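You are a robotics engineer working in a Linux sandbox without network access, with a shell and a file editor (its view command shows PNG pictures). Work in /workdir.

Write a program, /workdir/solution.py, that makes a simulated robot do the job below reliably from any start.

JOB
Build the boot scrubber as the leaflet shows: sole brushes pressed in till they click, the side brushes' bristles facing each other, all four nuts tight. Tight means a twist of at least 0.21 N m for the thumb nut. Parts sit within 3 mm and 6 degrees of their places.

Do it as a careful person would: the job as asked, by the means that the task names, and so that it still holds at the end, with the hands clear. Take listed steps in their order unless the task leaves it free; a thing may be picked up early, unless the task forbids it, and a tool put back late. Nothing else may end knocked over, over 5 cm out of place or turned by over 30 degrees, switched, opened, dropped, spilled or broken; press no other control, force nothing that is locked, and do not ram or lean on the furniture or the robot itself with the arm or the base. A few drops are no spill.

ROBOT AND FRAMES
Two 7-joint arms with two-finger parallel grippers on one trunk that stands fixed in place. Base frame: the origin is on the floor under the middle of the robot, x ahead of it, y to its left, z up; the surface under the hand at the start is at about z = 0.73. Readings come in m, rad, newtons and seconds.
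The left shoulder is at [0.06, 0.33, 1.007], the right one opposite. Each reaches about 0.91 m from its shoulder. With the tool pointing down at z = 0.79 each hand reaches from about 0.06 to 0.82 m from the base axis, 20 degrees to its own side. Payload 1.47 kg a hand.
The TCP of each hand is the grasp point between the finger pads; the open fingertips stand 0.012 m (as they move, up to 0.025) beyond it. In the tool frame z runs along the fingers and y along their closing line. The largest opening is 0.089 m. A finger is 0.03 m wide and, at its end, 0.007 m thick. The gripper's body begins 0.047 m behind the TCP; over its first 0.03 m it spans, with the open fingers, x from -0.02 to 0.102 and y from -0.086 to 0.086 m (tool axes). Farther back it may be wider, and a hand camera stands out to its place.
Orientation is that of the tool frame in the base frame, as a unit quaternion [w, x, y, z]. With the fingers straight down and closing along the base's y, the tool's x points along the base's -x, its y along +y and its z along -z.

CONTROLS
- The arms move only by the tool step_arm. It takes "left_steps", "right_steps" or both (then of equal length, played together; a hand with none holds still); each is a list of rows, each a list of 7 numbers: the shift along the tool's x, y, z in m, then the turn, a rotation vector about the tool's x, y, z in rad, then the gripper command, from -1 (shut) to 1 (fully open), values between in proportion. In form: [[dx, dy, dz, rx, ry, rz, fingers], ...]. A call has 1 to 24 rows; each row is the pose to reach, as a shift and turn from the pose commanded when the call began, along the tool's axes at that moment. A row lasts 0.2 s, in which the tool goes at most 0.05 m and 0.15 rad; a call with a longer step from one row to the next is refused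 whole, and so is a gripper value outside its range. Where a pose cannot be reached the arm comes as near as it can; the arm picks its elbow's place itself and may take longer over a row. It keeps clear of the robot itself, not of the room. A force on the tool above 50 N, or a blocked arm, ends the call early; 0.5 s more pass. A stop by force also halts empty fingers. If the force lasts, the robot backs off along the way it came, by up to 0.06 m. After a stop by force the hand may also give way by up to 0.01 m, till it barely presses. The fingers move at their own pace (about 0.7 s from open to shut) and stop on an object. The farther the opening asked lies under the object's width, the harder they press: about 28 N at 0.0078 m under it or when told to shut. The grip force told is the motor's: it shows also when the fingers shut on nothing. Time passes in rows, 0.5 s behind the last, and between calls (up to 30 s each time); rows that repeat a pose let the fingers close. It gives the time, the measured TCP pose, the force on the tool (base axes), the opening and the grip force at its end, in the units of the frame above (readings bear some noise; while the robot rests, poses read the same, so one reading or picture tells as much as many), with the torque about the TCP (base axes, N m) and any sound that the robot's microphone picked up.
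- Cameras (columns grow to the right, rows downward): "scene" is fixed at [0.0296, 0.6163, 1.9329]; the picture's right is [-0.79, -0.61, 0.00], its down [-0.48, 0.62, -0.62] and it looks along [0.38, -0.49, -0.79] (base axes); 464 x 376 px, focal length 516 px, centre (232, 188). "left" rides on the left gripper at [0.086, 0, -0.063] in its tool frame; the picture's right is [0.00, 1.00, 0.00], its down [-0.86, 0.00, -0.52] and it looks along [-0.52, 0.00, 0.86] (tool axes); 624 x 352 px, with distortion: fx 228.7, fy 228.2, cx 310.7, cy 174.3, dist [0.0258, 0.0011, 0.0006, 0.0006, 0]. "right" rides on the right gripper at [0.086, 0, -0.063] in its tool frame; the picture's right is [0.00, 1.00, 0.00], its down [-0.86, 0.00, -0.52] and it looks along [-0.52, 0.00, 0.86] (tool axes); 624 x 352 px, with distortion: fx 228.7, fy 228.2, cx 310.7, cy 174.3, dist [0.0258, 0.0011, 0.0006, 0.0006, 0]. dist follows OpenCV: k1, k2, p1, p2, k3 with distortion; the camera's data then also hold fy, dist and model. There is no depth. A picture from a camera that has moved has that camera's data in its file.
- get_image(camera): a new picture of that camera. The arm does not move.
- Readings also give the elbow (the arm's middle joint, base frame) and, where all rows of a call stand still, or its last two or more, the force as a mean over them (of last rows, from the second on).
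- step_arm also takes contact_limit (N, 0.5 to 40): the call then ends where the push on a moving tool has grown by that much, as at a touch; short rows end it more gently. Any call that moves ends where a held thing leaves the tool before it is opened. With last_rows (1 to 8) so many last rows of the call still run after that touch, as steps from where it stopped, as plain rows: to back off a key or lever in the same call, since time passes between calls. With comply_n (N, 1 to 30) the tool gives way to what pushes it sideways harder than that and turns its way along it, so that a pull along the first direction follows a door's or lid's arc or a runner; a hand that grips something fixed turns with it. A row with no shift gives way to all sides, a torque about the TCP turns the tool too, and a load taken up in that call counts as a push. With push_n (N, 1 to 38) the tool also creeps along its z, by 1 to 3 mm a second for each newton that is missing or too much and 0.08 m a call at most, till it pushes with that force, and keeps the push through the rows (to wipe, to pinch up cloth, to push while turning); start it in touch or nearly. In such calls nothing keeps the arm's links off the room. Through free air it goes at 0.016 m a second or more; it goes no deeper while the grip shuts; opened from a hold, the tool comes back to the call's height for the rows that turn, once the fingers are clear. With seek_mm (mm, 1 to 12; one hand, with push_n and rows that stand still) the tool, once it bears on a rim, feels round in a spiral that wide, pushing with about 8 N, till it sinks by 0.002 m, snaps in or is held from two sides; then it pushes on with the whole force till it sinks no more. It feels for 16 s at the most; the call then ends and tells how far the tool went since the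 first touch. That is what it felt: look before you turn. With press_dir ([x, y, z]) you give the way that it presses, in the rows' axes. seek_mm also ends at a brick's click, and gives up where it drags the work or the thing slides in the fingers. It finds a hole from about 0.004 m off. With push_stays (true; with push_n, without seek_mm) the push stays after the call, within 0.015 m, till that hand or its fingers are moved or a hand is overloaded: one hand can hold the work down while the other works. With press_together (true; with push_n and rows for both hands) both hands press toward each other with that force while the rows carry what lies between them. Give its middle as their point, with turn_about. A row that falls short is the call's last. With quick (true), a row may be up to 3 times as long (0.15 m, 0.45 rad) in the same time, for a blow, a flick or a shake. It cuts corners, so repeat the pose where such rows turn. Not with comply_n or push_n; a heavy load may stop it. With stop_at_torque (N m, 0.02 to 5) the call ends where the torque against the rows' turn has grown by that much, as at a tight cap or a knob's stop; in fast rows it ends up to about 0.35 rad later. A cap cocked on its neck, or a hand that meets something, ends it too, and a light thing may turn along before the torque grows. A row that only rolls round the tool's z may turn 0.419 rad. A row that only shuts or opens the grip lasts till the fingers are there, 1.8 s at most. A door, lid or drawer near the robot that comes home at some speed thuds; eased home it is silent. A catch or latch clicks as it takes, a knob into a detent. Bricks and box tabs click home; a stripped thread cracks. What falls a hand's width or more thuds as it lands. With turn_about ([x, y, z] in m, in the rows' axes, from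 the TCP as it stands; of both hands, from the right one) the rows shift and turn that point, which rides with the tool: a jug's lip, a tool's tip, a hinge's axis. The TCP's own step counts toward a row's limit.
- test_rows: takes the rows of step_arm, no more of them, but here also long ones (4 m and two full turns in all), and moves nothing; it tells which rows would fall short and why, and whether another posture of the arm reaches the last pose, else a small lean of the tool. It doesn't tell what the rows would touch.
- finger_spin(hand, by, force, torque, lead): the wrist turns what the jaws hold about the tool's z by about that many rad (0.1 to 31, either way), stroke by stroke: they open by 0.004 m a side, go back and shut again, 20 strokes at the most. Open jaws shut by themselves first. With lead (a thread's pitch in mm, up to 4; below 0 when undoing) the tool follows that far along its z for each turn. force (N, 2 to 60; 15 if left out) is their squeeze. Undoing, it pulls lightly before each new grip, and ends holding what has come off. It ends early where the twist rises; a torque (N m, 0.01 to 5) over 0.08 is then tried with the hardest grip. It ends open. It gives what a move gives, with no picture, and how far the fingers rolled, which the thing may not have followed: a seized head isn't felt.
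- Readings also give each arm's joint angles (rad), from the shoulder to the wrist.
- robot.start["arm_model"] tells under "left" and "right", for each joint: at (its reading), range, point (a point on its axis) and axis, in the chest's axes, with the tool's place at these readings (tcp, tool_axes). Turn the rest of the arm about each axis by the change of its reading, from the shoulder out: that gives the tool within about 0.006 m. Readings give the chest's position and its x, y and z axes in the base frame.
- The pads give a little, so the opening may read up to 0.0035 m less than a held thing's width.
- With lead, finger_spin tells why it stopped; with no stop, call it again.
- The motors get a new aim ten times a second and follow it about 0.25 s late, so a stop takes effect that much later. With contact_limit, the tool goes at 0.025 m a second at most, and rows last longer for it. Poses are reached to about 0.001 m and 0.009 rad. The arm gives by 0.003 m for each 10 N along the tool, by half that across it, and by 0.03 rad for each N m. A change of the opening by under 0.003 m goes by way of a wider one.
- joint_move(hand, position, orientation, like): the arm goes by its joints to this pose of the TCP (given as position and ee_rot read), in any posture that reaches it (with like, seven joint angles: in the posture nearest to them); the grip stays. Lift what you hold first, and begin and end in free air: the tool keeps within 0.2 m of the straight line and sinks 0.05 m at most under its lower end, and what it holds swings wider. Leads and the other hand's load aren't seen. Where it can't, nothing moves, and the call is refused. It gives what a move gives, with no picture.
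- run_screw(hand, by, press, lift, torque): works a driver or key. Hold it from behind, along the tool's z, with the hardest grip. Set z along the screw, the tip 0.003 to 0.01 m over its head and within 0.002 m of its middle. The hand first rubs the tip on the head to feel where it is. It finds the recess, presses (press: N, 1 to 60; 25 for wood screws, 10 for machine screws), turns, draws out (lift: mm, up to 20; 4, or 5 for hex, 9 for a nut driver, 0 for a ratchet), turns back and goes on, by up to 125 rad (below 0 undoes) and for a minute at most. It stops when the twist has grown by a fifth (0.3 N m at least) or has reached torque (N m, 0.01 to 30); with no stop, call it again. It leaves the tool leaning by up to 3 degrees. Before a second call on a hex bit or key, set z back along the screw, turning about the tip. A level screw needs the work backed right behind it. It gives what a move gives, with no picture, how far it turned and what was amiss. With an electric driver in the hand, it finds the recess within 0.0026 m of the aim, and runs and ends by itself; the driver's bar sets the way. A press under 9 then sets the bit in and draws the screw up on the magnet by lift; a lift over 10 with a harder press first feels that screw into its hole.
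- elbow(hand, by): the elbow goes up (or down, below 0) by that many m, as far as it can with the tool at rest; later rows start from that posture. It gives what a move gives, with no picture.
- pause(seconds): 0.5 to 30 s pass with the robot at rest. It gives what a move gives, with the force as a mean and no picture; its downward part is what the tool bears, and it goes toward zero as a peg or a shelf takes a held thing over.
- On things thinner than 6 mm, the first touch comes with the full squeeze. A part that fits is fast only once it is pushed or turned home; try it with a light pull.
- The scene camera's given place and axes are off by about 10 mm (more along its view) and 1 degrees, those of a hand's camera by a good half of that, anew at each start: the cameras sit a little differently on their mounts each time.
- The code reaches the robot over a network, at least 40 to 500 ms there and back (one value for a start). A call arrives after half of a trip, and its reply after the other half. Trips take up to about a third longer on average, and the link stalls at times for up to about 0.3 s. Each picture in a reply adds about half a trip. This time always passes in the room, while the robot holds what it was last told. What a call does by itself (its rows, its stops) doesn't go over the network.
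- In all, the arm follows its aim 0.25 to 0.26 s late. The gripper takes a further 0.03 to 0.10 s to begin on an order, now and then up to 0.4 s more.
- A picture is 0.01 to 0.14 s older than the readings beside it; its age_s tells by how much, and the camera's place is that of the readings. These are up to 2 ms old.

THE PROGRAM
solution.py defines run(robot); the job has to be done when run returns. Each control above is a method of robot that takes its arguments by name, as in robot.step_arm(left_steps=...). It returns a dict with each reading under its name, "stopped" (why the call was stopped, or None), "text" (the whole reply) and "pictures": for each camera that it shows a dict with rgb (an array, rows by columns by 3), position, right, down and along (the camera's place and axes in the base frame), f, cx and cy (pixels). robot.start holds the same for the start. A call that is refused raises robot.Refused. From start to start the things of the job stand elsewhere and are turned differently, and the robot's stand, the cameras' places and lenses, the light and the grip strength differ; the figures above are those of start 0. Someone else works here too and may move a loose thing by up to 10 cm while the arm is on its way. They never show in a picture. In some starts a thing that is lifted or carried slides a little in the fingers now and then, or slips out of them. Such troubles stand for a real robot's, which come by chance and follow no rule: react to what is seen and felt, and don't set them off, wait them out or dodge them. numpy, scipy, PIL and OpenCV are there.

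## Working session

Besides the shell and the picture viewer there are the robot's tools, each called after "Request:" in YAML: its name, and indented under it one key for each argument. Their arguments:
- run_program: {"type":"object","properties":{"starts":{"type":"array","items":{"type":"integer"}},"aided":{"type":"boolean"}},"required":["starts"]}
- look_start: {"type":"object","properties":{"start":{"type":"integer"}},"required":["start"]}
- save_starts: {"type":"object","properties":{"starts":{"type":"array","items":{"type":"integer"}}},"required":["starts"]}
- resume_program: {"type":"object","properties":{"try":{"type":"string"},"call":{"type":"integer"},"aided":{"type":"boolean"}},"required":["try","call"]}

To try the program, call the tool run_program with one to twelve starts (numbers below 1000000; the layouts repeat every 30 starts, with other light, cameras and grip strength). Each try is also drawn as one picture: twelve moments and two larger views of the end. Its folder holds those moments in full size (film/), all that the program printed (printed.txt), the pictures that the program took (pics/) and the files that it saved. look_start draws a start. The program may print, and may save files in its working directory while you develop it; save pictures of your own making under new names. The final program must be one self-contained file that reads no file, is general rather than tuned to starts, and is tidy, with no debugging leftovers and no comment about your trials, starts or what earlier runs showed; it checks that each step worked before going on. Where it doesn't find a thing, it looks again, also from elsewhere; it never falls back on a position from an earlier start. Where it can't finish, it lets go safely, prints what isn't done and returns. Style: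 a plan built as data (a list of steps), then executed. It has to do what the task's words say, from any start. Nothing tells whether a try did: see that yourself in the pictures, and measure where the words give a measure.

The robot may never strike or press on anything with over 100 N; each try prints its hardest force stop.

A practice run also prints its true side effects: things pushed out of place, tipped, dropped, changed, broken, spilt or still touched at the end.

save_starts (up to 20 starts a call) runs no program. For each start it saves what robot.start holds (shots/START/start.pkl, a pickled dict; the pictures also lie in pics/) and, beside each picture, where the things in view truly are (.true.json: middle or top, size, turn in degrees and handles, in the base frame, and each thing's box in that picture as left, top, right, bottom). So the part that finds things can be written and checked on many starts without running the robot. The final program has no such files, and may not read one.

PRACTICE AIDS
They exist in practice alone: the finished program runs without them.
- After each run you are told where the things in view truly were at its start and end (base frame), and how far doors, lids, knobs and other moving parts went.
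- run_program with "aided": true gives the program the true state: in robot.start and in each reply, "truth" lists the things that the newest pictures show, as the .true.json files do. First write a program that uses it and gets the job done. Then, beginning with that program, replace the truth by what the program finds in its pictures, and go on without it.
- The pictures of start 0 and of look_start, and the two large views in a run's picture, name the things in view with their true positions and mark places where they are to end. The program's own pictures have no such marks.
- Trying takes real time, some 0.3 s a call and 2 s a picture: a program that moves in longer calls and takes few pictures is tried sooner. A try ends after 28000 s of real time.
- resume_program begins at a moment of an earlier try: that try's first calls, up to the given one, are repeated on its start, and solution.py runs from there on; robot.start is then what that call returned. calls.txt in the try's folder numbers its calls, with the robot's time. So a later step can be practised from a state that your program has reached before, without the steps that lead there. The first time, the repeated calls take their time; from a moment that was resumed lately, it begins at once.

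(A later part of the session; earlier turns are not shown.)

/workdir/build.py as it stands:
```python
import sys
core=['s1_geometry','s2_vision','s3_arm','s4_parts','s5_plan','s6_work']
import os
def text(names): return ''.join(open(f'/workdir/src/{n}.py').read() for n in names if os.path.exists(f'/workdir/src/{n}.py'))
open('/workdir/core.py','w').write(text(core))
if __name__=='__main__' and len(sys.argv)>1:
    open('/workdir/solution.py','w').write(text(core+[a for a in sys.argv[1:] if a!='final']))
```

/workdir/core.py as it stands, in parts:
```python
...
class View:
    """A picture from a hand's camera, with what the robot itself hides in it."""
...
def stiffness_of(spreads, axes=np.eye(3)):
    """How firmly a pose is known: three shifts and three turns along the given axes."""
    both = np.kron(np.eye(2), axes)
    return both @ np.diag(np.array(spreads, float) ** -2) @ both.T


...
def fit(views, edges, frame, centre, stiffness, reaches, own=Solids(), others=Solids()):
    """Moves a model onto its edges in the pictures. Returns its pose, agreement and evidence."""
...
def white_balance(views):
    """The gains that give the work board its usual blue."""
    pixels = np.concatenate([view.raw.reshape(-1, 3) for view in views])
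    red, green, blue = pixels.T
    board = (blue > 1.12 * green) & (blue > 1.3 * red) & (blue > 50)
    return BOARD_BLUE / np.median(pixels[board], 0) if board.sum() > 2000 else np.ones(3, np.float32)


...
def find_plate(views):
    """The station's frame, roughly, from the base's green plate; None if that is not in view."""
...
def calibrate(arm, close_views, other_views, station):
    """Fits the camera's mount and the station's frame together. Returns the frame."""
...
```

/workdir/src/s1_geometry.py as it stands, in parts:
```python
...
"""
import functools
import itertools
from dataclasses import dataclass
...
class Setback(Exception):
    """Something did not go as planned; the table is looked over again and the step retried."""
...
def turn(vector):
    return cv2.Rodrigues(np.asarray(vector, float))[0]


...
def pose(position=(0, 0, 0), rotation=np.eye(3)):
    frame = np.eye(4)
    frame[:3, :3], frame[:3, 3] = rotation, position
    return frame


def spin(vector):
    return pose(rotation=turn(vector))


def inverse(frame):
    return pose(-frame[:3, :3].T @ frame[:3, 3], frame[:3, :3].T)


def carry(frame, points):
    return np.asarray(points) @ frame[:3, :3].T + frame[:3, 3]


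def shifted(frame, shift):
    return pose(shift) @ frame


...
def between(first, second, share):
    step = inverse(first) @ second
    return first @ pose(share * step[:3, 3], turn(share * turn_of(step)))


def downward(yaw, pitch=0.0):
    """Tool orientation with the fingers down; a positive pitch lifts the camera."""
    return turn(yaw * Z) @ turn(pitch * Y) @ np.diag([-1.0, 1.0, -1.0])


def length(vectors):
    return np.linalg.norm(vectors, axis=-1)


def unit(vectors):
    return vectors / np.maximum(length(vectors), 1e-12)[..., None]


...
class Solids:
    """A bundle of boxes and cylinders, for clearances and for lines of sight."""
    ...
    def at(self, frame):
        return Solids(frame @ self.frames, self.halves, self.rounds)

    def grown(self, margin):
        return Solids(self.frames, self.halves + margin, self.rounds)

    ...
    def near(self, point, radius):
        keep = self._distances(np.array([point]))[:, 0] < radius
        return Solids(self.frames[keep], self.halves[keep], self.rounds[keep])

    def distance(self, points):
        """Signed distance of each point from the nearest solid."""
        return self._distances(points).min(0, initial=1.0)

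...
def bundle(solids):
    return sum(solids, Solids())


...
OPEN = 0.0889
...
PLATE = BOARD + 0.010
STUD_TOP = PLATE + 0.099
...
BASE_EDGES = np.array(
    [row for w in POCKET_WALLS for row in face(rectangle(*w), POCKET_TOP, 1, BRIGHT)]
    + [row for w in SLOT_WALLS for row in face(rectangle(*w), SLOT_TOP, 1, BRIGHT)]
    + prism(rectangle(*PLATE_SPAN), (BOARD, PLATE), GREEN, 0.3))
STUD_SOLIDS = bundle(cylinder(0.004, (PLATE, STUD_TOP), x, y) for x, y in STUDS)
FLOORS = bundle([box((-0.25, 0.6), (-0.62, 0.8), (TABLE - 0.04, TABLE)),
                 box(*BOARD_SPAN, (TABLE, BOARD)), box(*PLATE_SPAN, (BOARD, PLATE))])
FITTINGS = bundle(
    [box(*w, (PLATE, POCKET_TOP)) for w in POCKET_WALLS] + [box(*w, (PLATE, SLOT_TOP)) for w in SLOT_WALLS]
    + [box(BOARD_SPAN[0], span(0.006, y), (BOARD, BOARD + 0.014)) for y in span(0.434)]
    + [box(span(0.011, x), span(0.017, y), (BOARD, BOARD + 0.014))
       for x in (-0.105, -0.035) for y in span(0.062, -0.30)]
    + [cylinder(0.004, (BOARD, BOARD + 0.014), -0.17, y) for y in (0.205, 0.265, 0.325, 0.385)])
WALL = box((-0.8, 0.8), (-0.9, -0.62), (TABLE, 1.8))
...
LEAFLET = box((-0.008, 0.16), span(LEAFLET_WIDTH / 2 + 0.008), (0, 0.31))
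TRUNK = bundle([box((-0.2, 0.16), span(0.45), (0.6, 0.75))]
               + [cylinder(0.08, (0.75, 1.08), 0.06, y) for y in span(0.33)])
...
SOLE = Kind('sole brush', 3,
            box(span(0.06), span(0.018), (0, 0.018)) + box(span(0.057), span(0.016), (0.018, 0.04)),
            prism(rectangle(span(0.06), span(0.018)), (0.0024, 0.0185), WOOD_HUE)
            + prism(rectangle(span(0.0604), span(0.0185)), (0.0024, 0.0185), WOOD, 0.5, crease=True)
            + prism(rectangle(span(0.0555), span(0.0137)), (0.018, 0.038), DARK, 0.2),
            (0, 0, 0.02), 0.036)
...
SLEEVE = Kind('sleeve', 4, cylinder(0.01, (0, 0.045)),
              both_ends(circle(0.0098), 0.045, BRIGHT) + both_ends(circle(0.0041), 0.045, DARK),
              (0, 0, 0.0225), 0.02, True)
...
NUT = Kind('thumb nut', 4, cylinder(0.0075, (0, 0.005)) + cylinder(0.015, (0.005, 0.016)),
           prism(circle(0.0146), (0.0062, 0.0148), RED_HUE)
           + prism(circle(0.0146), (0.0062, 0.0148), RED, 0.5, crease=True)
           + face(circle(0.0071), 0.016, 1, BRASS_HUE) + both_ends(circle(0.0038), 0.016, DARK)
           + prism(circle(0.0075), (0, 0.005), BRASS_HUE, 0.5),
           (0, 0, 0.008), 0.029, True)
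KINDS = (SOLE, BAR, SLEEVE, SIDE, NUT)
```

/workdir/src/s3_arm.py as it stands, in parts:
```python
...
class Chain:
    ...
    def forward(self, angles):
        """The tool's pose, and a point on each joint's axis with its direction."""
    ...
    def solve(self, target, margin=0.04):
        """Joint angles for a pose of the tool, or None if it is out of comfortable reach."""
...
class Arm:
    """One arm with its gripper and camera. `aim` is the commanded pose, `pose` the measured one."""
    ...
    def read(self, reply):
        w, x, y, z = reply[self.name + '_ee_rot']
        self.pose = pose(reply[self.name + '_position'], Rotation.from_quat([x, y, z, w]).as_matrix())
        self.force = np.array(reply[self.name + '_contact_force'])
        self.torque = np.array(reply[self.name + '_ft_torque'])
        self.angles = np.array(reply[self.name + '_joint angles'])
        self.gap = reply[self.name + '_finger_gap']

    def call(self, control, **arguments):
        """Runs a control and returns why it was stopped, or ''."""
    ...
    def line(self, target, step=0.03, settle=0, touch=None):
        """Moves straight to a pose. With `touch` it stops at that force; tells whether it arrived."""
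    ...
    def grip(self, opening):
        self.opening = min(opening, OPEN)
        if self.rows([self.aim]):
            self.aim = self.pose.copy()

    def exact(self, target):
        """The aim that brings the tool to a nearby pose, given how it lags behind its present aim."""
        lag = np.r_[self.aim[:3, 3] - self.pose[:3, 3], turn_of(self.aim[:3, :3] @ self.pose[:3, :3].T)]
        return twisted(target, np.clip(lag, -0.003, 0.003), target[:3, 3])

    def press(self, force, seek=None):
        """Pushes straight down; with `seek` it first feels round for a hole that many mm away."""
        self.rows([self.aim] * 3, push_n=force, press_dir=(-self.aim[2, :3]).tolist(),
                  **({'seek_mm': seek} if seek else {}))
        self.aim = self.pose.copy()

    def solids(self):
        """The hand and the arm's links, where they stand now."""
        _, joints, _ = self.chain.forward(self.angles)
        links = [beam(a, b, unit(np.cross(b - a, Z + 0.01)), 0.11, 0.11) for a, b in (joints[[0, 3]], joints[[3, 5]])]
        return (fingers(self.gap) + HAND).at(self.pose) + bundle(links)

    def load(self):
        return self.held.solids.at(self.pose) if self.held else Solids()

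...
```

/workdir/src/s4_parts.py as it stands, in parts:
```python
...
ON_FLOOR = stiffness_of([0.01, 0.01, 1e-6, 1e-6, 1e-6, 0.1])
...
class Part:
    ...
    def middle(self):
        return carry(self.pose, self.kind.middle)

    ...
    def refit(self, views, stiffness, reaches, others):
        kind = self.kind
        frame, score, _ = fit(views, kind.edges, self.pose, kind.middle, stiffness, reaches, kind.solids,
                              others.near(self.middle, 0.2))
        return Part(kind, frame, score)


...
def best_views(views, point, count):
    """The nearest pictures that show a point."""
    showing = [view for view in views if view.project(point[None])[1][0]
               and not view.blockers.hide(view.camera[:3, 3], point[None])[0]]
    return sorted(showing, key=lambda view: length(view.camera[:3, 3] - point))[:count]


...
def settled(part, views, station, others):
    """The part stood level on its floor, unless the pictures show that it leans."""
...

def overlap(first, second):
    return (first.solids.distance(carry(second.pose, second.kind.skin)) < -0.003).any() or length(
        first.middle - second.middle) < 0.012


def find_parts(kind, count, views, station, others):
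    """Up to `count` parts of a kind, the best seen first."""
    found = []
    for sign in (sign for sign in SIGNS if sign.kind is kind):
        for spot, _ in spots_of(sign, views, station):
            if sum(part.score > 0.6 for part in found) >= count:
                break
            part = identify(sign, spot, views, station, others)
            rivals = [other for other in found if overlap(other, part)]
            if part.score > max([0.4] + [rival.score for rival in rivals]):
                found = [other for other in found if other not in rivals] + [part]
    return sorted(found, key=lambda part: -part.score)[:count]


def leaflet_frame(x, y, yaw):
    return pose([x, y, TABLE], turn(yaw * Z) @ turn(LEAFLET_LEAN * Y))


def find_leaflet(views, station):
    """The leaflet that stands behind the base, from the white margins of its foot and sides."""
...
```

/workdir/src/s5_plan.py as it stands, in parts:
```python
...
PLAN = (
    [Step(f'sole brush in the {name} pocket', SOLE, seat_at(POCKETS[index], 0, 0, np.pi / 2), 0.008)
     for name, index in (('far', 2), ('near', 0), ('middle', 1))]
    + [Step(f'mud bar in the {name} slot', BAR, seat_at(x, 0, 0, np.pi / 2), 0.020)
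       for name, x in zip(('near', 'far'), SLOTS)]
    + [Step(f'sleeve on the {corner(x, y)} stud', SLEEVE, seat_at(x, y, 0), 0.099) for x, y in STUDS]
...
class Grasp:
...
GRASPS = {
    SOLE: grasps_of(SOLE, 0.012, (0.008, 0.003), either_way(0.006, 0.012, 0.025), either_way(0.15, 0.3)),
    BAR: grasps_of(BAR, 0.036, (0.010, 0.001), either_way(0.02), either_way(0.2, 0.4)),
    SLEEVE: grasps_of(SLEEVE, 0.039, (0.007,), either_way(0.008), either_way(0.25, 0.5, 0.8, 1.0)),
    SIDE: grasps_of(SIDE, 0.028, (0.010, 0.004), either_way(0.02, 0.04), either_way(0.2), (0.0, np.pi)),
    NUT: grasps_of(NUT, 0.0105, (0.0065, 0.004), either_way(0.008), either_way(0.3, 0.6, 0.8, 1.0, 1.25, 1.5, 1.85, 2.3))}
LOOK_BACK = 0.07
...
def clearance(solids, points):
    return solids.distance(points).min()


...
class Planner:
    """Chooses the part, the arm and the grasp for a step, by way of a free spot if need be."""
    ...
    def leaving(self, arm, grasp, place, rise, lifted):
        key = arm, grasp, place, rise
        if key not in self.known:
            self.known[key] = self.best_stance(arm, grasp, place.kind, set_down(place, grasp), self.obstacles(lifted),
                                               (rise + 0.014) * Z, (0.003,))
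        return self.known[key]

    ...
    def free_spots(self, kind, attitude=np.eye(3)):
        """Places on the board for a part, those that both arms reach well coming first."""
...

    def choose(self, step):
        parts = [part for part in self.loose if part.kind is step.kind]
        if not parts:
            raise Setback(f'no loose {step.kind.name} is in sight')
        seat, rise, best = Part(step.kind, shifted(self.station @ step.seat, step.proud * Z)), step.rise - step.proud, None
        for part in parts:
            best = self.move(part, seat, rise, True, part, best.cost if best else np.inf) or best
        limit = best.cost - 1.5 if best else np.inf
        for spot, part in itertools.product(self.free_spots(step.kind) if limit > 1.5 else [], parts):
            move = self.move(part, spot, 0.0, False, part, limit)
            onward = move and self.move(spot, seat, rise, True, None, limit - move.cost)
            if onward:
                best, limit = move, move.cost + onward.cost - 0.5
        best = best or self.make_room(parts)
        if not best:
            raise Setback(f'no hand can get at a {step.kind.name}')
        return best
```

```bash
cd /workdir; cat > src/s6_work.py <<'E'


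# -------------------------------------------------------------------- moving and looking round

HOVER = STUD_TOP + 0.03
TOUR = [(0.03, 0.10, -1), (-0.08, 0.38, -1), (0.08, 0.31, 1), (-0.2, 0.08, 1), (-0.2, 0.33, 1)]
DETOURS = [(0, 0, 0), (0.07, 0.06, 0.7), (-0.03, -0.06, -0.7)]


class Bench:
    """What is known of the table, and how the arms move over it and look at it."""

    def __init__(self, robot):
        self.robot, self.arms = robot, [Arm(robot, 'left'), Arm(robot, 'right')]
        self.station, self.leaflet, self.done, self.loose = None, Solids(), [], []
        self.parked, self.tours = set(), 0

    def built(self):
        return (STUD_SOLIDS + bundle(step.kind.solids.at(step.seat) for step in self.done)).at(self.station)

    def clutter(self, without=None):
        return self.built() + bundle(part.solids for part in self.loose if part is not without)

    def planner(self):
        fixed = (FITTINGS + WALL).at(self.station) + self.leaflet + self.built()
        return Planner(self.arms, self.station, fixed, self.loose)

    def view(self, arm, reply):
        return View(arm, reply['pictures'][arm.name], bundle(each.solids() for each in self.arms))

    def look(self, arm):
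        return self.view(arm, self.robot.get_image(camera=arm.name))

    def raised(self, arm, frame, level):
        """A pose within reach over the given one, in which the hand and its load are above a level."""
        frame = shifted(frame, max(0, level - carry(frame, arm.outline())[:, 2].min()) * Z)
        inward = unit((arm.chain.shoulder - frame[:3, 3]) * [1, 1, 0])
        for pull, roll in itertools.product((0, 0.01, 0.02, -0.02, 0.04, -0.04, 0.07, 0.1, 0.15), (0, 0.3, -0.3)):
            target = shifted(frame, pull * inward) @ spin(roll * Z)
            if arm.chain.solve(target) is not None:
                return target
        raise Setback(f'the {arm.name} hand cannot get up from there')

    def rise(self, arm):
        """Goes straight up as far as the arm reaches, and on to the height for travelling."""
        top = self.raised(arm, arm.aim, HOVER)
        for height in np.arange(top[2, 3] - arm.aim[2, 3], 0.001, -0.01):
            if arm.chain.solve(shifted(arm.aim, height * Z)) is not None:
                arm.line(shifted(arm.aim, height * Z), step=0.02, settle=1)
                break
        if not np.allclose(top, arm.aim, atol=0.002):
            arm.line(top, settle=1)

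    def is_free(self, arm, postures):
        """Whether the hand and its load keep clear of everything as the joints pass through postures."""
        obstacles = TRUNK + bundle(other.solids() for other in self.arms if other is not arm)
        if self.station is not None:
            obstacles = obstacles + FLOORS.at(self.station) + self.planner().obstacles()
        outline, rooms = arm.outline(), []
        for first, second in itertools.pairwise(postures):
            for angles in np.linspace(first, second, 2 + int(np.abs(second - first).max() / 0.12)):
                frame = arm.chain.forward(angles)[0]
                rooms.append(clearance(obstacles.near(carry(frame, -0.1 * Z), 0.26), carry(frame, outline)))
        return min(rooms) > min(0.022, rooms[0] - 0.004, rooms[-1] - 0.004)

    def routes(self, arm, target):
        yield [target]
        for level in (HOVER + 0.06, HOVER + 0.16):
            first, last = (self.raised(arm, frame, level) for frame in (arm.aim, target))
            yield from ([first, target], [last, target], [first, last, target])
        for yaw in (0, 1.5, -1.5, 2.5):
            yield [first, pose([0.40, arm.side * 0.25, 1.12], downward(np.pi + yaw)), last, target]

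    def swing(self, arm, target):
        for route in self.routes(arm, target):
            postures = [arm.chain.solve(frame) for frame in route]
            if all(angles is not None for angles in postures) and self.is_free(arm, [arm.angles] + postures):
                self.parked.discard(arm)
                for frame, angles in zip(route, postures):
                    arm.swing(frame, angles)
                return
        raise Setback(f'the {arm.name} arm has no free way')

    def park(self, arm):
        if arm not in self.parked:
            self.swing(arm, pose([0.30, arm.side * 0.38, 1.22], downward(arm.side * np.pi / 2)))
            self.parked.add(arm)

    def travel(self, arm, target):
        for other in self.arms:
            if other is not arm:
                self.park(other)
        self.swing(arm, target)

    def looks(self, arm, stops):
        """Pictures from poses given as x, y, z, yaw and pitch, each drawn in to where the arm reaches."""
        views, shoulder = [], arm.chain.shoulder[:2]
        if arm.opening < OPEN:
            arm.grip(OPEN)
        for x, y, z, yaw, pitch in stops:
            outward = [x, y] - shoulder
            place = shoulder + unit(outward) * np.clip(length(outward), 0.27, 0.62 if pitch else 0.66)
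            with contextlib.suppress(Setback):
                self.travel(arm, self.raised(arm, pose([*place, z], downward(yaw, pitch)), HOVER))
                views.append(self.look(arm))
        return views

    def circle_base(self, arm):
        x, y = self.station[:2, 3]
        bearing = np.arctan2(y - arm.chain.shoulder[1], x - arm.chain.shoulder[0])
        return self.looks(arm, [(x, y, 0.93, bearing + arm.side * (0.6 + 1.7 * k), 0) for k in range(4)])

    def tour(self, arm):
        """Pictures of the arm's half of the table, from other places on each round."""
        ahead, aside, swivel = DETOURS[self.tours % len(DETOURS)]
        return self.looks(arm, [(*carry(self.station, [x + ahead, arm.side * (y + aside), 1.0]),
                                 arm.side * (facing * np.pi / 2 + swivel), 0.3) for x, y, facing in TOUR])

    def find_station(self, views):
        """Finds the base, calibrates both cameras on it and finds all the parts."""
        for arm in self.arms:
            arm.gain = white_balance([view for view in views if view.arm is arm])
        self.station = find_plate(views)
        if self.station is None:
            raise Setback("the scrubber's base is not in sight")
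        self.leaflet = LEAFLET.grown(0.04).at(self.station @ leaflet_frame(0.205, 0, 0))
        stations, survey = [], []
        for arm in self.arms:
            close, wide = self.circle_base(arm), self.tour(arm)
            if min(len(close), len(wide)) < 3:
                raise Setback(f'the {arm.name} camera could not be brought over the base')
            stations.append(calibrate(arm, close, wide + [view for view in views if view.arm is arm], self.station))
            survey += close + wide
        if length(stations[0][:3, 3] - stations[1][:3, 3]) > 0.002:
            raise Setback('the two cameras disagree about the base')
        self.station = between(*stations, 0.5)
        self.leaflet = find_leaflet(survey, self.station)
        self.find_loose(survey)

    def follow_station(self, views):
        """Moves the station's frame where the pictures show that the base has been pushed."""
        others = self.clutter() + bundle(arm.load() for arm in self.arms)
        stays, moved = (fit(views, BASE_EDGES, self.station, PLATE * Z, ON_FLOOR, reaches, others=others)
                        for reaches in ((), (0.005, 0.003, 0.002, 0.001)))
        if moved[1] > max(0.45, stays[1] + 0.1) and moved[2] > 30:
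            self.station = moved[0]

    def find_loose(self, views):
        """Brings the list of loose parts up to date."""
        built = self.built()
        for kind in KINDS:
            count = kind.count - sum(step.kind is kind for step in self.done)
            known = [confirmed(part, views, self.station, built) for part in self.loose if part.kind is kind]
            if sum(part.score > 0.55 for part in known) != count:
                known = find_parts(kind, count, views, self.station, built)
            self.loose = [part for part in self.loose if part.kind is not kind] + known

    def survey(self):
        self.tours += 1
        views = [view for arm in self.arms for view in self.tour(arm)]
        self.follow_station(views)
        return views


# ---------------------------------------------------------------------------------- the work

NEARLY_THERE = stiffness_of([0.004, 0.004, 0.0005, 0.01, 0.01, 0.03])
HELD_FAST = [0.001, 0.0004, 0.0007, 0.004, 0.012, 0.004]
HELD_SLID = [0.008, 0.0004, 0.008, 0.004, 0.2, 0.004]
NUDGES = 0.0007 * np.array([0 * X, 0 * X, Y, -Y, X, -X])
TWIST, THREAD_PITCH = 0.3, 1.25
ROUNDS = 10


class Job(Bench):
    """Carries out the steps of the plan."""

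    def begin(self):
        views = [self.view(arm, self.robot.start) for arm in self.arms]
        for attempt in range(4):
            try:
                return self.find_station(views)
            except Setback as setback:
                print(f'Looking again: {setback}.')
                self.tours += 1
                views = [view for arm in self.arms for view in self.looks(
                    arm, [(0.45, arm.side * y, 1.12, attempt + arm.side * np.pi / 2, 0) for y in (0.05, 0.3)])]
        raise Setback("the scrubber's base was not found")

    def take(self, move):
        arm, kind = move.arm, move.part.kind
        outlook = move.hold @ move.grasp.tool @ pose(-LOOK_BACK * Z)
        self.travel(arm, self.raised(arm, outlook, HOVER))
        arm.opening = move.opening
        arm.line(outlook, settle=3)
        seen = Part(kind, move.hold).refit([self.look(arm)], NEARLY_THERE, (0.004, 0.003, 0.002, 0.0015),
                                           self.clutter(without=move.part))
        if seen.score < 0.35:
            raise Setback(f'the {kind.name} is not where it was seen')
        tool = seen.pose @ move.grasp.tool
        if not (arm.line(tool @ pose(-0.035 * Z), step=0.005, touch=6) and arm.line(arm.exact(tool), step=0.004, touch=6)):
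            raise Setback(f'the fingers met something on their way to the {kind.name}')
        arm.grip(0)
        if not arm.holds(kind):
            arm.grip(move.opening)
            raise Setback(f'the fingers did not close on the {kind.name}')
        lag = (inverse(arm.pose) @ tool)[:3, 3] * [1, 0, 1]
        arm.held = Part(kind, pose(lag) @ inverse(move.grasp.tool))
        self.loose.remove(move.part)
        self.rise(arm)

    def regard(self, arm):
        """Takes a picture to see how the part sits in the fingers by now, and returns it."""
        view, kind = self.look(arm), arm.held.kind
        if not arm.holds(kind):
            raise Setback(f'the {kind.name} is no longer in the fingers')
        expected = Part(kind, view.tool @ arm.held.pose)
        fast, slid = (expected.refit([view], stiffness_of(spreads, view.tool[:3, :3]), reaches, Solids())
                      for spreads, reaches in ((HELD_FAST, (0.002, 0.0015, 0.001)),
                                               (HELD_SLID, (0.006, 0.004, 0.003, 0.002, 0.001))))
        best = slid if slid.score > fast.score + 0.12 else fast
        arm.held = Part(kind, inverse(view.tool) @ best.pose, best.score)
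        return view

    def bring(self, arm, goal, rise):
        """Carries the held part to a little above where it will first touch."""
        self.travel(arm, self.raised(arm, arm.tool_for(goal, rise + 0.014), HOVER))
        self.regard(arm)
        arm.line(arm.tool_for(goal, rise + 0.014), settle=2)

    def let_go(self, arm):
        arm.grip(arm.held.kind.width + 0.0065)
        arm.held = None

    def set_aside(self, arm, place, goal):
        self.bring(arm, goal, 0.0)
        arm.line(arm.tool_for(goal, -0.002), step=0.003, touch=3)
        self.let_go(arm)
        self.rise(arm)
        self.loose.append(Part(place.kind, place.pose))

    def lower(self, arm, step, goal):
        """Lines the held part up with its goal and lowers it. Tells whether it got there."""
        kind, rim = step.kind, step.rise - step.proud

        def height():
            return (arm.pose @ arm.held.pose)[2, 3] - goal[2, 3]

        def sink():
            arm.line(shifted(arm.aim, -(height() + 0.002) * Z), step=0.005, touch=4)

        if (arm.line(arm.tool_for(goal, rim + 0.006), step=0.003, touch=4)
                and arm.line(arm.exact(arm.tool_for(goal, rim + 0.002)), step=0.0015, touch=4)):
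            sink()
        if height() > rim - 0.0013 and kind in (SOLE, SLEEVE, NUT):
            arm.press(20 if kind is SOLE else 6, seek=3)
        if height() > rim - 0.0013:
            return False
        if kind is SOLE:
            for force in (20, 28):
                if not arm.heard_click or height() > 0.001:
                    arm.press(force)
            return arm.heard_click and height() < 0.002
        for _ in range(3):
            if height() > 0.002 and kind is not NUT:
                arm.aim = arm.pose.copy()
                sink()
        return kind is NUT or height() < 0.004

    def insert(self, arm, step, goal):
        goal, rim = inverse(self.station) @ goal, step.rise - step.proud
        self.bring(arm, self.station @ goal, rim)
        for nudge in NUDGES:
            self.follow_station([self.regard(arm)])
            if self.lower(arm, step, self.station @ shifted(goal, nudge)):
                return self.let_go(arm)
            arm.line(shifted(arm.aim, (goal[2, 3] + rim + 0.014 - (arm.pose @ arm.held.pose)[2, 3]) * Z), 0.01, 2)
        raise Setback(f'the {step.kind.name} does not go in')

    def on_seat(self, step, views):
        """How far above its seat the pictures show the step's part, or None if it is not there."""
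        seat = self.station @ step.seat
        spreads = stiffness_of([0.0008, 0.0008, 0.003, 0.02, 0.02, 0.02])
        part = max((Part(step.kind, shifted(seat, height * Z)).refit(views, spreads, (0.003, 0.002, 0.0015), self.clutter())
                    for height in np.arange(0, 1.6 * step.proud + 0.001, 0.004)), key=lambda part: part.score)
        x, y, height = part.middle - carry(seat, step.kind.middle)
        is_there = part.score > 0.3 and np.hypot(x, y) < 0.003 and part.tilt < 0.1 and abs(height) < 0.0025 + 1.6 * step.proud
        return height if is_there else None

    def tighten(self, step, arm=None):
        """Runs a nut down its stud and tightens it, starting from any arm unless one is there."""
        seat, grasp = self.station @ step.seat, GRASPS[NUT][0]
        if arm is None:
            arm, frame = self.planner().spinner(Part(NUT, seat), grasp)
            self.travel(arm, shifted(frame @ grasp.tool, LOOK_BACK * Z))
            arm.grip(NUT.width + 0.016)
        is_tight = False
        for _ in range(8):
            height = self.on_seat(step, [self.look(arm)])
            if height is None:
                raise Setback('the thumb nut is not on its stud')
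            if is_tight and height < 0.0015:
                return self.rise(arm)
            facing = downward(np.arctan2(-arm.pose[1, 0], -arm.pose[0, 0]))
            arm.opening = NUT.width + 0.012
            arm.line(arm.exact(pose(carry(seat, grasp.tool[:3, 3] + max(height, 0) * Z), facing)), step=0.004, settle=1)
            is_tight = 'twist' in arm.call('finger_spin', hand=arm.name, by=16, torque=TWIST, lead=THREAD_PITCH)
            arm.aim, arm.opening = arm.pose.copy(), arm.gap
        raise Setback('the thumb nut does not run down')

    def advance(self, step):
        """Makes the next move toward a step. Tells whether that completes it."""
        move = self.planner().choose(step)
        self.take(move)
        if not move.is_final:
            self.set_aside(move.arm, move.place, move.goal)
            return False
        self.insert(move.arm, step, move.goal)
        if step.kind is NUT:
            self.tighten(step, move.arm)
        else:
            self.rise(move.arm)
            if self.on_seat(step, [self.look(move.arm)]) is None:
                raise Setback(f'the {step.kind.name} is not seen in its place')
        return True

    def free_hands(self):
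        """Brings both hands up, after setting aside what they still hold."""
        for arm in self.arms:
            if arm.held and not arm.holds(arm.held.kind):
                arm.held = None
            self.rise(arm)
            if arm.held:
                self.regard(arm)
                self.set_aside(arm, *self.planner().shelter(arm))

    def take_stock(self, step):
        """Looks everything over after a setback. Tells whether the step is complete after all."""
        self.free_hands()
        views = self.survey()
        is_there = self.on_seat(step, best_views(views, carry(self.station, step.seat[:3, 3]), 4)) is not None
        if is_there and (step.kind is not SOLE or any(arm.heard_click for arm in self.arms)):
            self.done.append(step)
            self.find_loose(views)
            self.done.pop()
            if step.kind is NUT:
                self.tighten(step)
            return True
        self.find_loose(views)
        return False

    def carry_out(self, step):
        for arm in self.arms:
            arm.heard_click = False
        action = self.advance
        for _ in range(ROUNDS):
            try:
                if action(step):
                    return self.done.append(step)
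                action = self.advance
            except Setback as setback:
                print(f'Setback with the {step.text}: {setback}.')
                action = self.take_stock
        raise Setback(f'the {step.text} failed again and again')

    def leave(self):
        with contextlib.suppress(Setback):
            self.free_hands()
        for arm in self.arms:
            with contextlib.suppress(Setback):
                self.park(arm)


def run(robot):
    job = Job(robot)
    try:
        job.begin()
        for step in PLAN:
            job.carry_out(step)
    except Setback as setback:
        print(f'Stopped: {setback}.')
    job.leave()
    missing = [step.text for step in PLAN if step not in job.done]
    print('Not done: ' + '; '.join(missing) + '.' if missing else 'The boot scrubber is built.')
E
python - <<'E'
p='/workdir/src/s1_geometry.py'; s=open(p).read()
s=s.replace("import functools\n","import contextlib\nimport functools\n"); open(p,'w').write(s)
p='/workdir/src/s3_arm.py'; s=open(p).read()
s=s.replace('''    def solids(self):
        """The hand''','''    def holds(self, kind):
        return -0.0045 < self.gap - kind.width < 0.002

    def tool_for(self, goal, height):
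        """The tool's pose that holds the part at some height over a goal."""
        return shifted(goal, height * Z) @ inverse(self.held.pose)

    def solids(self):
        """The hand''')
open(p,'w').write(s)
p='/workdir/src/s4_parts.py'; s=open(p).read()
s=s.replace('''def overlap(first, second):''','''def confirmed(part, views, station, others):
    """A part seen earlier, fitted afresh to new pictures."""
    views = best_views(views, part.middle, 6)
    if not views:
        return Part(part.kind, part.pose)
    loose = stiffness_of([0.002, 0.002, 0.001, 0.02, 0.02, 0.02])
    return settled(part.refit(views, loose, (0.004, 0.003, 0.002, 0.0015), others), views, station, others)


def overlap(first, second):''')
s=s.replace("""            if part.score > max([0.4] + [rival.score for rival in rivals]):""","""            if part.score > max([0.4] + [rival.score for rival in rivals]) and others.distance(part.middle[None])[0] > 0:""")
s=s.replace('''"""Up to `count` parts of a kind, the best seen first."""''','''"""Up to `count` parts of a kind that are not among the `others`, the best seen first."""''')
open(p,'w').write(s)
p='/workdir/src/s5_plan.py'; s=open(p).read()
s=s.replace('''    def choose(self, step):''','''    def shelter(self, arm):
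        """A free spot for the part that an arm holds, and the part's pose when it is let go there."""
        kind, tool = arm.held.kind, inverse(arm.held.pose)
        grasp = Grasp(tool, np.arctan2(-tool[0, 2], -tool[2, 2]), 0.0, False)
        for attitude in [np.eye(3)] + [turn(np.pi / 2 * Y)] * kind.is_round:
            for spot in self.free_spots(kind, attitude):
                stance = self.leaving(arm, grasp, spot, 0.0, None)
                if stance:
                    return spot, stance[2]
        raise Setback(f'there is no room to set the {kind.name} down')

    def spinner(self, nut, grasp):
        """The arm that is best placed to turn a nut, and the nut's pose as it is to be gripped."""
        stances = [(stance[0], arm, stance[2]) for arm in self.arms
                   for stance in [self.leaving(arm, grasp, nut, LOOK_BACK, None)] if stance]
        if not stances:
            raise Setback('no hand can get at the thumb nut')
        return min(stances, key=lambda stance: stance[0])[1:]

    def choose(self, step):''')
open(p,'w').write(s)
E
cat > src/dev_rec.py <<'E'


# ---- development only: records all calls
import pickle, time, traceback
np.set_printoptions(suppress=True, linewidth=200, precision=4)
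class Rec:
    def __init__(s, robot):
        s.r = robot; s.start = robot.start; s.Refused = robot.Refused; s.log = []; s.t0 = time.time(); s.clock = 0; s.n = 0
        s.add('start', {}, robot.start)
    def add(s, name, kw, rep):
        rep = dict(rep); pics = {}
        for k, p in (rep.get('pictures') or {}).items():
            p = dict(p); p['rgb'] = cv2.imencode('.png', np.asarray(p['rgb']))[1]; pics[k] = p
        rep['pictures'] = pics; s.log.append((name, kw, rep, time.time() - s.t0)); s.clock = rep.get('clock', s.clock)
    def note(s, *a): s.log.append(('note', a, {}, time.time() - s.t0))
    def save(s): pickle.dump(s.log, open('rec.pkl', 'wb'))
    def __getattr__(s, name):
        def f(**kw):
            s.n += 1
            try: rep = getattr(s.r, name)(**kw)
            except s.Refused as e:
                s.log.append((name, kw, {'refused': str(e), 'pictures': {}}, time.time() - s.t0)); raise
            s.add(name, kw, rep); return rep
        return f
def plain(x):
    if isinstance(x, Part): return ('part', x.kind.name, x.pose, x.score)
    if isinstance(x, Step): return ('step', PLAN.index(x))
    if isinstance(x, Arm): return x.name
    if isinstance(x, Move): return ('move', x.arm.name, plain(x.part), x.hold, x.grasp.tool, x.opening, x.goal, x.is_final, x.cost)
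    if isinstance(x, View): return 'view'
    if isinstance(x, (list, tuple)): return [plain(y) for y in x]
    return x
def state(j):
    return dict(station=j.station, leaflet=j.leaflet.frames, done=[PLAN.index(x) for x in j.done], loose=plain(j.loose), clock=j.robot.clock, n=j.robot.n,
                arms=[dict(mount=a.mount, bias=a.bias, gain=a.gain, held=plain(a.held), pose=a.pose, aim=a.aim, gap=a.gap, click=a.heard_click) for a in j.arms])
def traced(cls, name):
    f = getattr(cls, name)
    def g(self, *a, **k):
        self.robot.note('>' + name, plain(a), state(self))
        try: r = f(self, *a, **k)
        except Setback as e:
            self.robot.note('!' + name, str(e), state(self)); raise
        self.robot.note('<' + name, plain(r), state(self)); return r
    setattr(cls, name, g)
for _n in 'find_station find_loose follow_station survey circle_base tour'.split(): traced(Bench, _n)
for _n in 'take regard set_aside lower insert on_seat tighten take_stock carry_out'.split(): traced(Job, _n)
_run = run
def run(robot):
    rec = Rec(robot)
    try: _run(rec)
    except Exception: print(traceback.format_exc()[-700:])
    finally: rec.save(); print('clock', rec.clock, 'wall', round(time.time() - rec.t0))
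E
cat > src/dev_nospin.py <<'E'
def _nospin(self, step, arm=None):
    if arm:
        self.on_seat(step, [self.look(arm)]); self.rise(arm)
Job.tighten = _nospin
E
cat > src/dev_short.py <<'E'
del PLAN[4:5]; del PLAN[1:3]; del PLAN[3:]
E
python build.py dev_nospin dev_short dev_rec; python -c "
import ast;ast.parse(open('solution.py').read())
import solution; print([s.text for s in solution.PLAN])"
```

```text
['sole brush in the far pocket', 'mud bar in the near slot', 'sleeve on the far left stud']
```

Request:
run_program:
  starts: [12,13]
  aided: true

```text
start 12: the program ran to its end; ended at 724 s after 397 calls; force stops 0; side effects: none; picture: runs/009_start12/film.png
truly, at the start (base frame, m): spacer sleeve middle [0.37, 0.121, 0.764], turned -78.0 degrees; spacer sleeve middle [0.561, 0.129, 0.764], turned -163.0 degrees; spacer sleeve middle [0.6, 0.126, 0.764], turned 13.0 degrees; spacer sleeve middle [0.336, 0.342, 0.752], turned -133.0 degrees; side brush middle [0.598, -0.335, 0.762], turned 0.0 degrees; mud bar middle [0.46, -0.355, 0.766], turned -90.0 degrees; side brush middle [0.728, -0.383, 0.759], turned -25.0 degrees; mud bar middle [0.53, -0.355, 0.766], turned -90.0 degrees; sole brush middle [0.48, 0.225, 0.762], turned -90.0 degrees; sole brush middle [0.565, 0.225, 0.762], turned -90.0 degrees; sole brush middle [0.65, 0.225, 0.762], turned -90.0 degrees; thumb nut middle [0.416, -0.465, 0.75], turned 10.0 degrees; thumb nut middle [0.461, -0.519, 0.738], turned 112.0 degrees; thumb nut middle [0.372, -0.13, 0.75], turned -124.0 degrees; thumb nut middle [0.393, -0.351, 0.75], turned 97.0 degrees; boot scrubber base middle [0.565, -0.055, 0.796], turned -90.0 degrees
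truly, at the end (base frame, m): spacer sleeve middle [0.37, 0.121, 0.764], turned -78.0 degrees; spacer sleeve middle [0.561, 0.129, 0.764], turned -163.0 degrees; spacer sleeve middle [0.6, 0.126, 0.764], turned 13.0 degrees; spacer sleeve middle [0.336, 0.342, 0.752], turned -133.0 degrees; side brush middle [0.598, -0.335, 0.762], turned 0.0 degrees; mud bar middle [0.387, -0.002, 0.766], turned 90.0 degrees; side brush middle [0.728, -0.383, 0.759], turned -25.0 degrees; mud bar middle [0.432, -0.205, 0.766], turned 180.0 degrees; sole brush middle [0.48, 0.225, 0.762], turned -90.0 degrees; sole brush middle [0.627, -0.055, 0.772], turned 90.0 degrees; sole brush middle [0.65, 0.225, 0.762], turned -90.0 degrees; thumb nut middle [0.416, -0.465, 0.75], turned 10.0 degrees; thumb nut middle [0.461, -0.519, 0.738], turned 112.0 degrees; thumb nut middle [0.372, -0.13, 0.75], turned -124.0 degrees; thumb nut middle [0.393, -0.351, 0.75], turned 97.0 degrees
Setback with the mud bar in the near slot: the mud bar does not go in.
Setback with the mud bar in the near slot: the mud bar does not go in.
Setback with the mud bar in the near slot: the mud bar does not go in.
Setback with the mud bar in the near slot: the mud bar does not go in.
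Setback with the mud bar in the near slot: the mud bar does not go in.
Stopped: the mud bar in the near slot failed again and again.
Not done: mud bar in the near slot; sleeve on the far left stud.
clock 724.3 wall 1438

start 13: the program ran to its end; ended at 467 s after 265 calls; force stops 0; side effects: none; picture: runs/009_start13/film.png
truly, at the start (base frame, m): spacer sleeve middle [0.234, 0.265, 0.752], turned -91.0 degrees; spacer sleeve middle [0.381, 0.143, 0.764], turned -28.0 degrees; spacer sleeve middle [0.43, 0.184, 0.764], turned -9.0 degrees; spacer sleeve middle [0.238, 0.213, 0.752], turned -1.0 degrees; side brush middle [0.505, -0.293, 0.762], turned 3.0 degrees; mud bar middle [0.36, -0.305, 0.766], turned -90.0 degrees; side brush middle [0.584, -0.285, 0.762], turned 0.0 degrees; mud bar middle [0.43, -0.305, 0.766], turned -90.0 degrees; sole brush middle [0.38, 0.275, 0.762], turned -90.0 degrees; sole brush middle [0.465, 0.275, 0.762], turned -90.0 degrees; sole brush middle [0.544, 0.192, 0.762], turned -84.0 degrees; thumb nut middle [0.269, -0.213, 0.75], turned 58.0 degrees; thumb nut middle [0.366, -0.161, 0.75], turned 149.0 degrees; thumb nut middle [0.254, -0.053, 0.75], turned -87.0 degrees; thumb nut middle [0.395, -0.272, 0.75], turned 114.0 degrees; boot scrubber base middle [0.465, -0.005, 0.796], turned -90.0 degrees
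truly, at the end (base frame, m): spacer sleeve middle [0.43, 0.184, 0.764], turned -9.0 degrees; spacer sleeve middle [0.238, 0.213, 0.752], turned -1.0 degrees; side brush middle [0.505, -0.293, 0.762], turned 3.0 degrees; mud bar middle [0.289, -0.084, 0.766], turned -90.0 degrees; side brush middle [0.584, -0.285, 0.762], turned 0.0 degrees; mud bar middle [0.345, -0.005, 0.776], turned -90.0 degrees; sole brush middle [0.527, -0.005, 0.772], turned 90.0 degrees; sole brush middle [0.465, 0.275, 0.762], turned -90.0 degrees; sole brush middle [0.544, 0.192, 0.762], turned -84.0 degrees; thumb nut middle [0.269, -0.213, 0.75], turned 58.0 degrees; thumb nut middle [0.366, -0.161, 0.75], turned 149.0 degrees; thumb nut middle [0.254, -0.053, 0.75], turned -87.0 degrees; thumb nut middle [0.395, -0.272, 0.75], turned 114.0 degrees
Setback with the mud bar in the near slot: the mud bar does not go in.
Setback with the mud bar in the near slot: the mud bar does not go in.
Setback with the mud bar in the near slot: the part slipped from the left hand.
The boot scrubber is built.
clock 466.8 wall 924
```

```bash
cd /workdir; cat > dump.py <<'E'
import pickle,sys,numpy as np
np.set_printoptions(suppress=True,linewidth=200,precision=1)
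log=pickle.load(open(f'runs/{sys.argv[1]}/rec.pkl','rb')); a,b=int(sys.argv[2]),int(sys.argv[3]); n=0; arm='left'
for name,kw,rep,t in log:
    if name=='note':
        if a<=n<=b and kw[0][1:] not in('follow_station',):
            st=kw[2]; h=[x['held'] for x in st['arms'] if x['held']]
            print('   ',kw[0],kw[1] if kw[0][0]=='!' or kw[0] in('<on_seat','<lower') else '',('held %s %.2f'%(h[0][2][:3,3]*1e3,h[0][3])) if h and kw[0]=='<regard' else '')
        continue
    if name!='start': n+=1
    if not a<=n<=b: continue
    arm=kw.get('hand') or kw.get('camera') or ('left' if 'left_steps' in kw else 'right')
    if 'refused' in rep: print(n,name,'REFUSED',rep['refused']); continue
    if name=='get_image':
        print(n,'pic',arm); continue
    ex=[l for l in rep['text'].split('\n') if not l.startswith(('clock','left_','right_','chest')) and 'joints allow' not in l]
    print(n,name[:5],arm[0],rep['clock'],np.array(rep[arm+'_position'])*1e3,'F',np.array(rep[arm+'_contact_force']),'g%.1f'%(rep[arm+'_finger_gap']*1e3),{k:v for k,v in kw.items() if k in('contact_limit','push_n','seek_mm','by')} or '',' | '.join(ex).replace('the force on the tool changed by as much as was asked','TOUCH').replace("; the commanded pose now lies on the row's line, as far along as the tool got",'')[:150])
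E
python dump.py 009_start12 44 100
```

```text
44 step_ l 116.9 [564.3 218.2 768.7] F [-0.3 -0.6  0.1] g60.0 {'contact_limit': 6} 
45 step_ l 118.7 [564.3 218.1 768.9] F [-0.5 -0.4 -0.8] g36.2  
46 step_ l 121.1 [565.2 218.2 908.2] F [-0.1 -0.2 -0.5] g36.2  
    <take  
    >insert  
47 joint l 125.5 [627.2 -46.7 907.1] F [-0.2  0.4 -0.4] g36.2  
    >regard  
48 pic left
    <regard  held [ 3.4 -0.2 27.3] 0.49
49 step_ l 127.9 [626.3 -47.3 800.1] F [ 0.1  0.2 -0.4] g36.2  
    >regard  
50 pic left
    <regard  held [ 3.6 -0.2 27.3] 0.44
    >lower  
51 step_ l 129.8 [626.6 -47.9 792.2] F [ 0.6  0.1 -0.9] g36.2 {'contact_limit': 4} 
52 step_ l 131.2 [627.4 -47.  789.3] F [ 0.1 -0.1 -2. ] g36.2 {'contact_limit': 4} 
53 step_ l 132.8 [627.1 -47.7 779.1] F [ 1.2 -0.6 -0.1] g36.2 {'contact_limit': 4} heard: snap | stopped in row 3 (left hand): TOUCH
    <lower True 
54 step_ l 133.9 [627.5 -46.4 779.3] F [0.8 0.6 0.4] g41.7  
    <insert  
55 step_ l 136.3 [627.2 -45.6 908.2] F [-0.1  0.   0.4] g41.7  
56 pic left
    >on_seat  
    <on_seat -0.0004730507046342147 
    <carry_out  
    >carry_out  
    >take  
57 joint l 139.3 [ 299.6  379.8 1220.2] F [-0.5  0.8 -0.8] g41.7  
58 joint r 144.0 [ 459.5 -354.6  892.4] F [ 0.6 -0.2 -0.4] g88.7  
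59 step_ r 145.5 [ 459.6 -355.4  863.3] F [-0.5 -1.   0. ] g29.6  
60 pic right
61 step_ r 148.2 [ 458.8 -357.   827.9] F [-0.4 -0.3 -1.1] g29.6 {'contact_limit': 6} 
62 step_ r 150.8 [ 459.1 -357.1  793.1] F [-0.6  0.4 -1. ] g29.6 {'contact_limit': 6} 
63 step_ r 152.1 [ 459.6 -357.1  793.2] F [ 1.5  0.7 -0.3] g6.0  
64 step_ r 154.5 [ 459.  -356.5  931.4] F [ 0.2 -0.8 -3.2] g6.0  
    <take  
    >insert  
65 joint r 156.9 [445.9 -56.1 932.3] F [-0.4  0.3 -3.2] g6.0  
    >regard  
66 pic right
    <regard  held [-0.1 -0.4 51.1] 0.53
67 step_ r 160.0 [445.2 -55.2 837.6] F [ 0.8  0.4 -2.5] g6.0  
    >regard  
68 pic right
    <regard  held [ 4.9  0.6 42.3] 0.69
    >lower  
69 step_ r 162.5 [445.7 -53.4 821.5] F [-0.4 -0.7 -2.5] g6.0 {'contact_limit': 4} 
70 step_ r 164.0 [445.7 -54.8 816.3] F [-0.4  0.  -3.5] g6.0 {'contact_limit': 4} 
71 step_ r 165.2 [445.6 -54.6 816.3] F [ 0.2 -0.3 -3. ] g6.0 {'contact_limit': 4} stopped in row 2 (right hand): TOUCH
    <lower False 
72 step_ r 166.7 [445.9 -54.6 828.5] F [ 0.5  0.2 -3.5] g6.0  
    >regard  
73 pic right
    <regard  held [ 5.   0.7 42.1] 0.65
    >lower  
74 step_ r 168.5 [445.8 -53.8 820.6] F [-0.3  0.6 -3.3] g6.0 {'contact_limit': 4} 
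75 step_ r 170.2 [446.1 -54.8 816.5] F [-1.4  0.6 -2.4] g6.0 {'contact_limit': 4} stopped in row 3 (right hand): TOUCH
    <lower False 
76 step_ r 171.8 [446.3 -55.  827. ] F [-3.1 -0.4 -3.9] g6.0  
    >regard  
77 pic right
    <regard  held [ 5.1  0.8 42.1] 0.68
    >lower  
78 step_ r 174.0 [446.4 -53.5 820.7] F [-0.7  0.5 -2.9] g6.0 {'contact_limit': 4} stopped in row 3 (right hand): TOUCH
    <lower False 
79 step_ r 175.3 [447.2 -53.1 828.9] F [-0.7 -0.3 -2.7] g6.0  
    >regard  
80 pic right
    <regard  held [ 5.2  0.9 42.1] 0.68
    >lower  
81 step_ r 177.0 [446.4 -53.3 827.8] F [-1.7 -1.  -2.3] g6.0 {'contact_limit': 4} stopped in row 2 (right hand): TOUCH
    <lower False 
82 step_ r 178.3 [446.1 -53.3 828.9] F [ 0.2  0.  -2.6] g6.0  
    >regard  
83 pic right
    <regard  held [ 5.3  0.9 42.1] 0.68
    >lower  
84 step_ r 180.5 [446.8 -54.2 823.2] F [-1.   0.2 -2.9] g6.0 {'contact_limit': 4} stopped in row 3 (right hand): TOUCH
    <lower False 
85 step_ r 181.8 [446.4 -54.  828. ] F [-2.1 -1.  -3.3] g6.0  
    >regard  
86 pic right
    <regard  held [ 5.2  1.  42. ] 0.69
    >lower  
87 step_ r 183.7 [446.5 -53.7 824.9] F [-0.4  0.  -1.4] g6.0 {'contact_limit': 4} stopped in row 3 (right hand): TOUCH
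    <lower False 
88 step_ r 185.0 [446.3 -53.8 828. ] F [-0.3  0.3 -2.9] g6.0  
    !insert the mud bar does not go in 
    >take_stock  
89 step_ r 187.0 [445.7 -53.4 924.1] F [ 0.8 -0.6 -3.6] g6.0  
    >regard  
90 pic right
    <regard  held [ 5.3  1.  42.1] 0.54
    >set_aside  
91 joint r 191.6 [388.6   4.6 923.1] F [-0.2 -0.5 -3.3] g6.0  
    >regard  
92 pic right
    <regard  held [ 5.1  0.9 42.1] 0.20
93 step_ r 194.2 [386.7   4.7 798.2] F [ 0.7  0.7 -3. ] g6.0  
94 step_ r 195.4 [386.6   4.5 798.3] F [-0.4  0.3 -2. ] g6.0 {'contact_limit': 3} stopped in row 2 (right hand): TOUCH
95 step_ r 196.7 [387.3   4.7 798.2] F [0.1 0.6 0. ] g12.7  
96 step_ r 198.9 [387.    4.9 907.2] F [ 0.   0.4 -0.7] g12.7  
    <set_aside  
    >survey  
    >tour  
97 step_ l 200.2 [ 299.9  379.7 1220.1] F [0.5 0.4 1. ] g88.9  
98 joint r 202.5 [ 300.2 -380.1 1220.5] F [ 0.2 -0.8 -1.2] g12.7  
99 joint l 208.4 [ 622.   121.  1000.3] F [-0.2 -0.5  0.3] g88.9  
100 pic left
```

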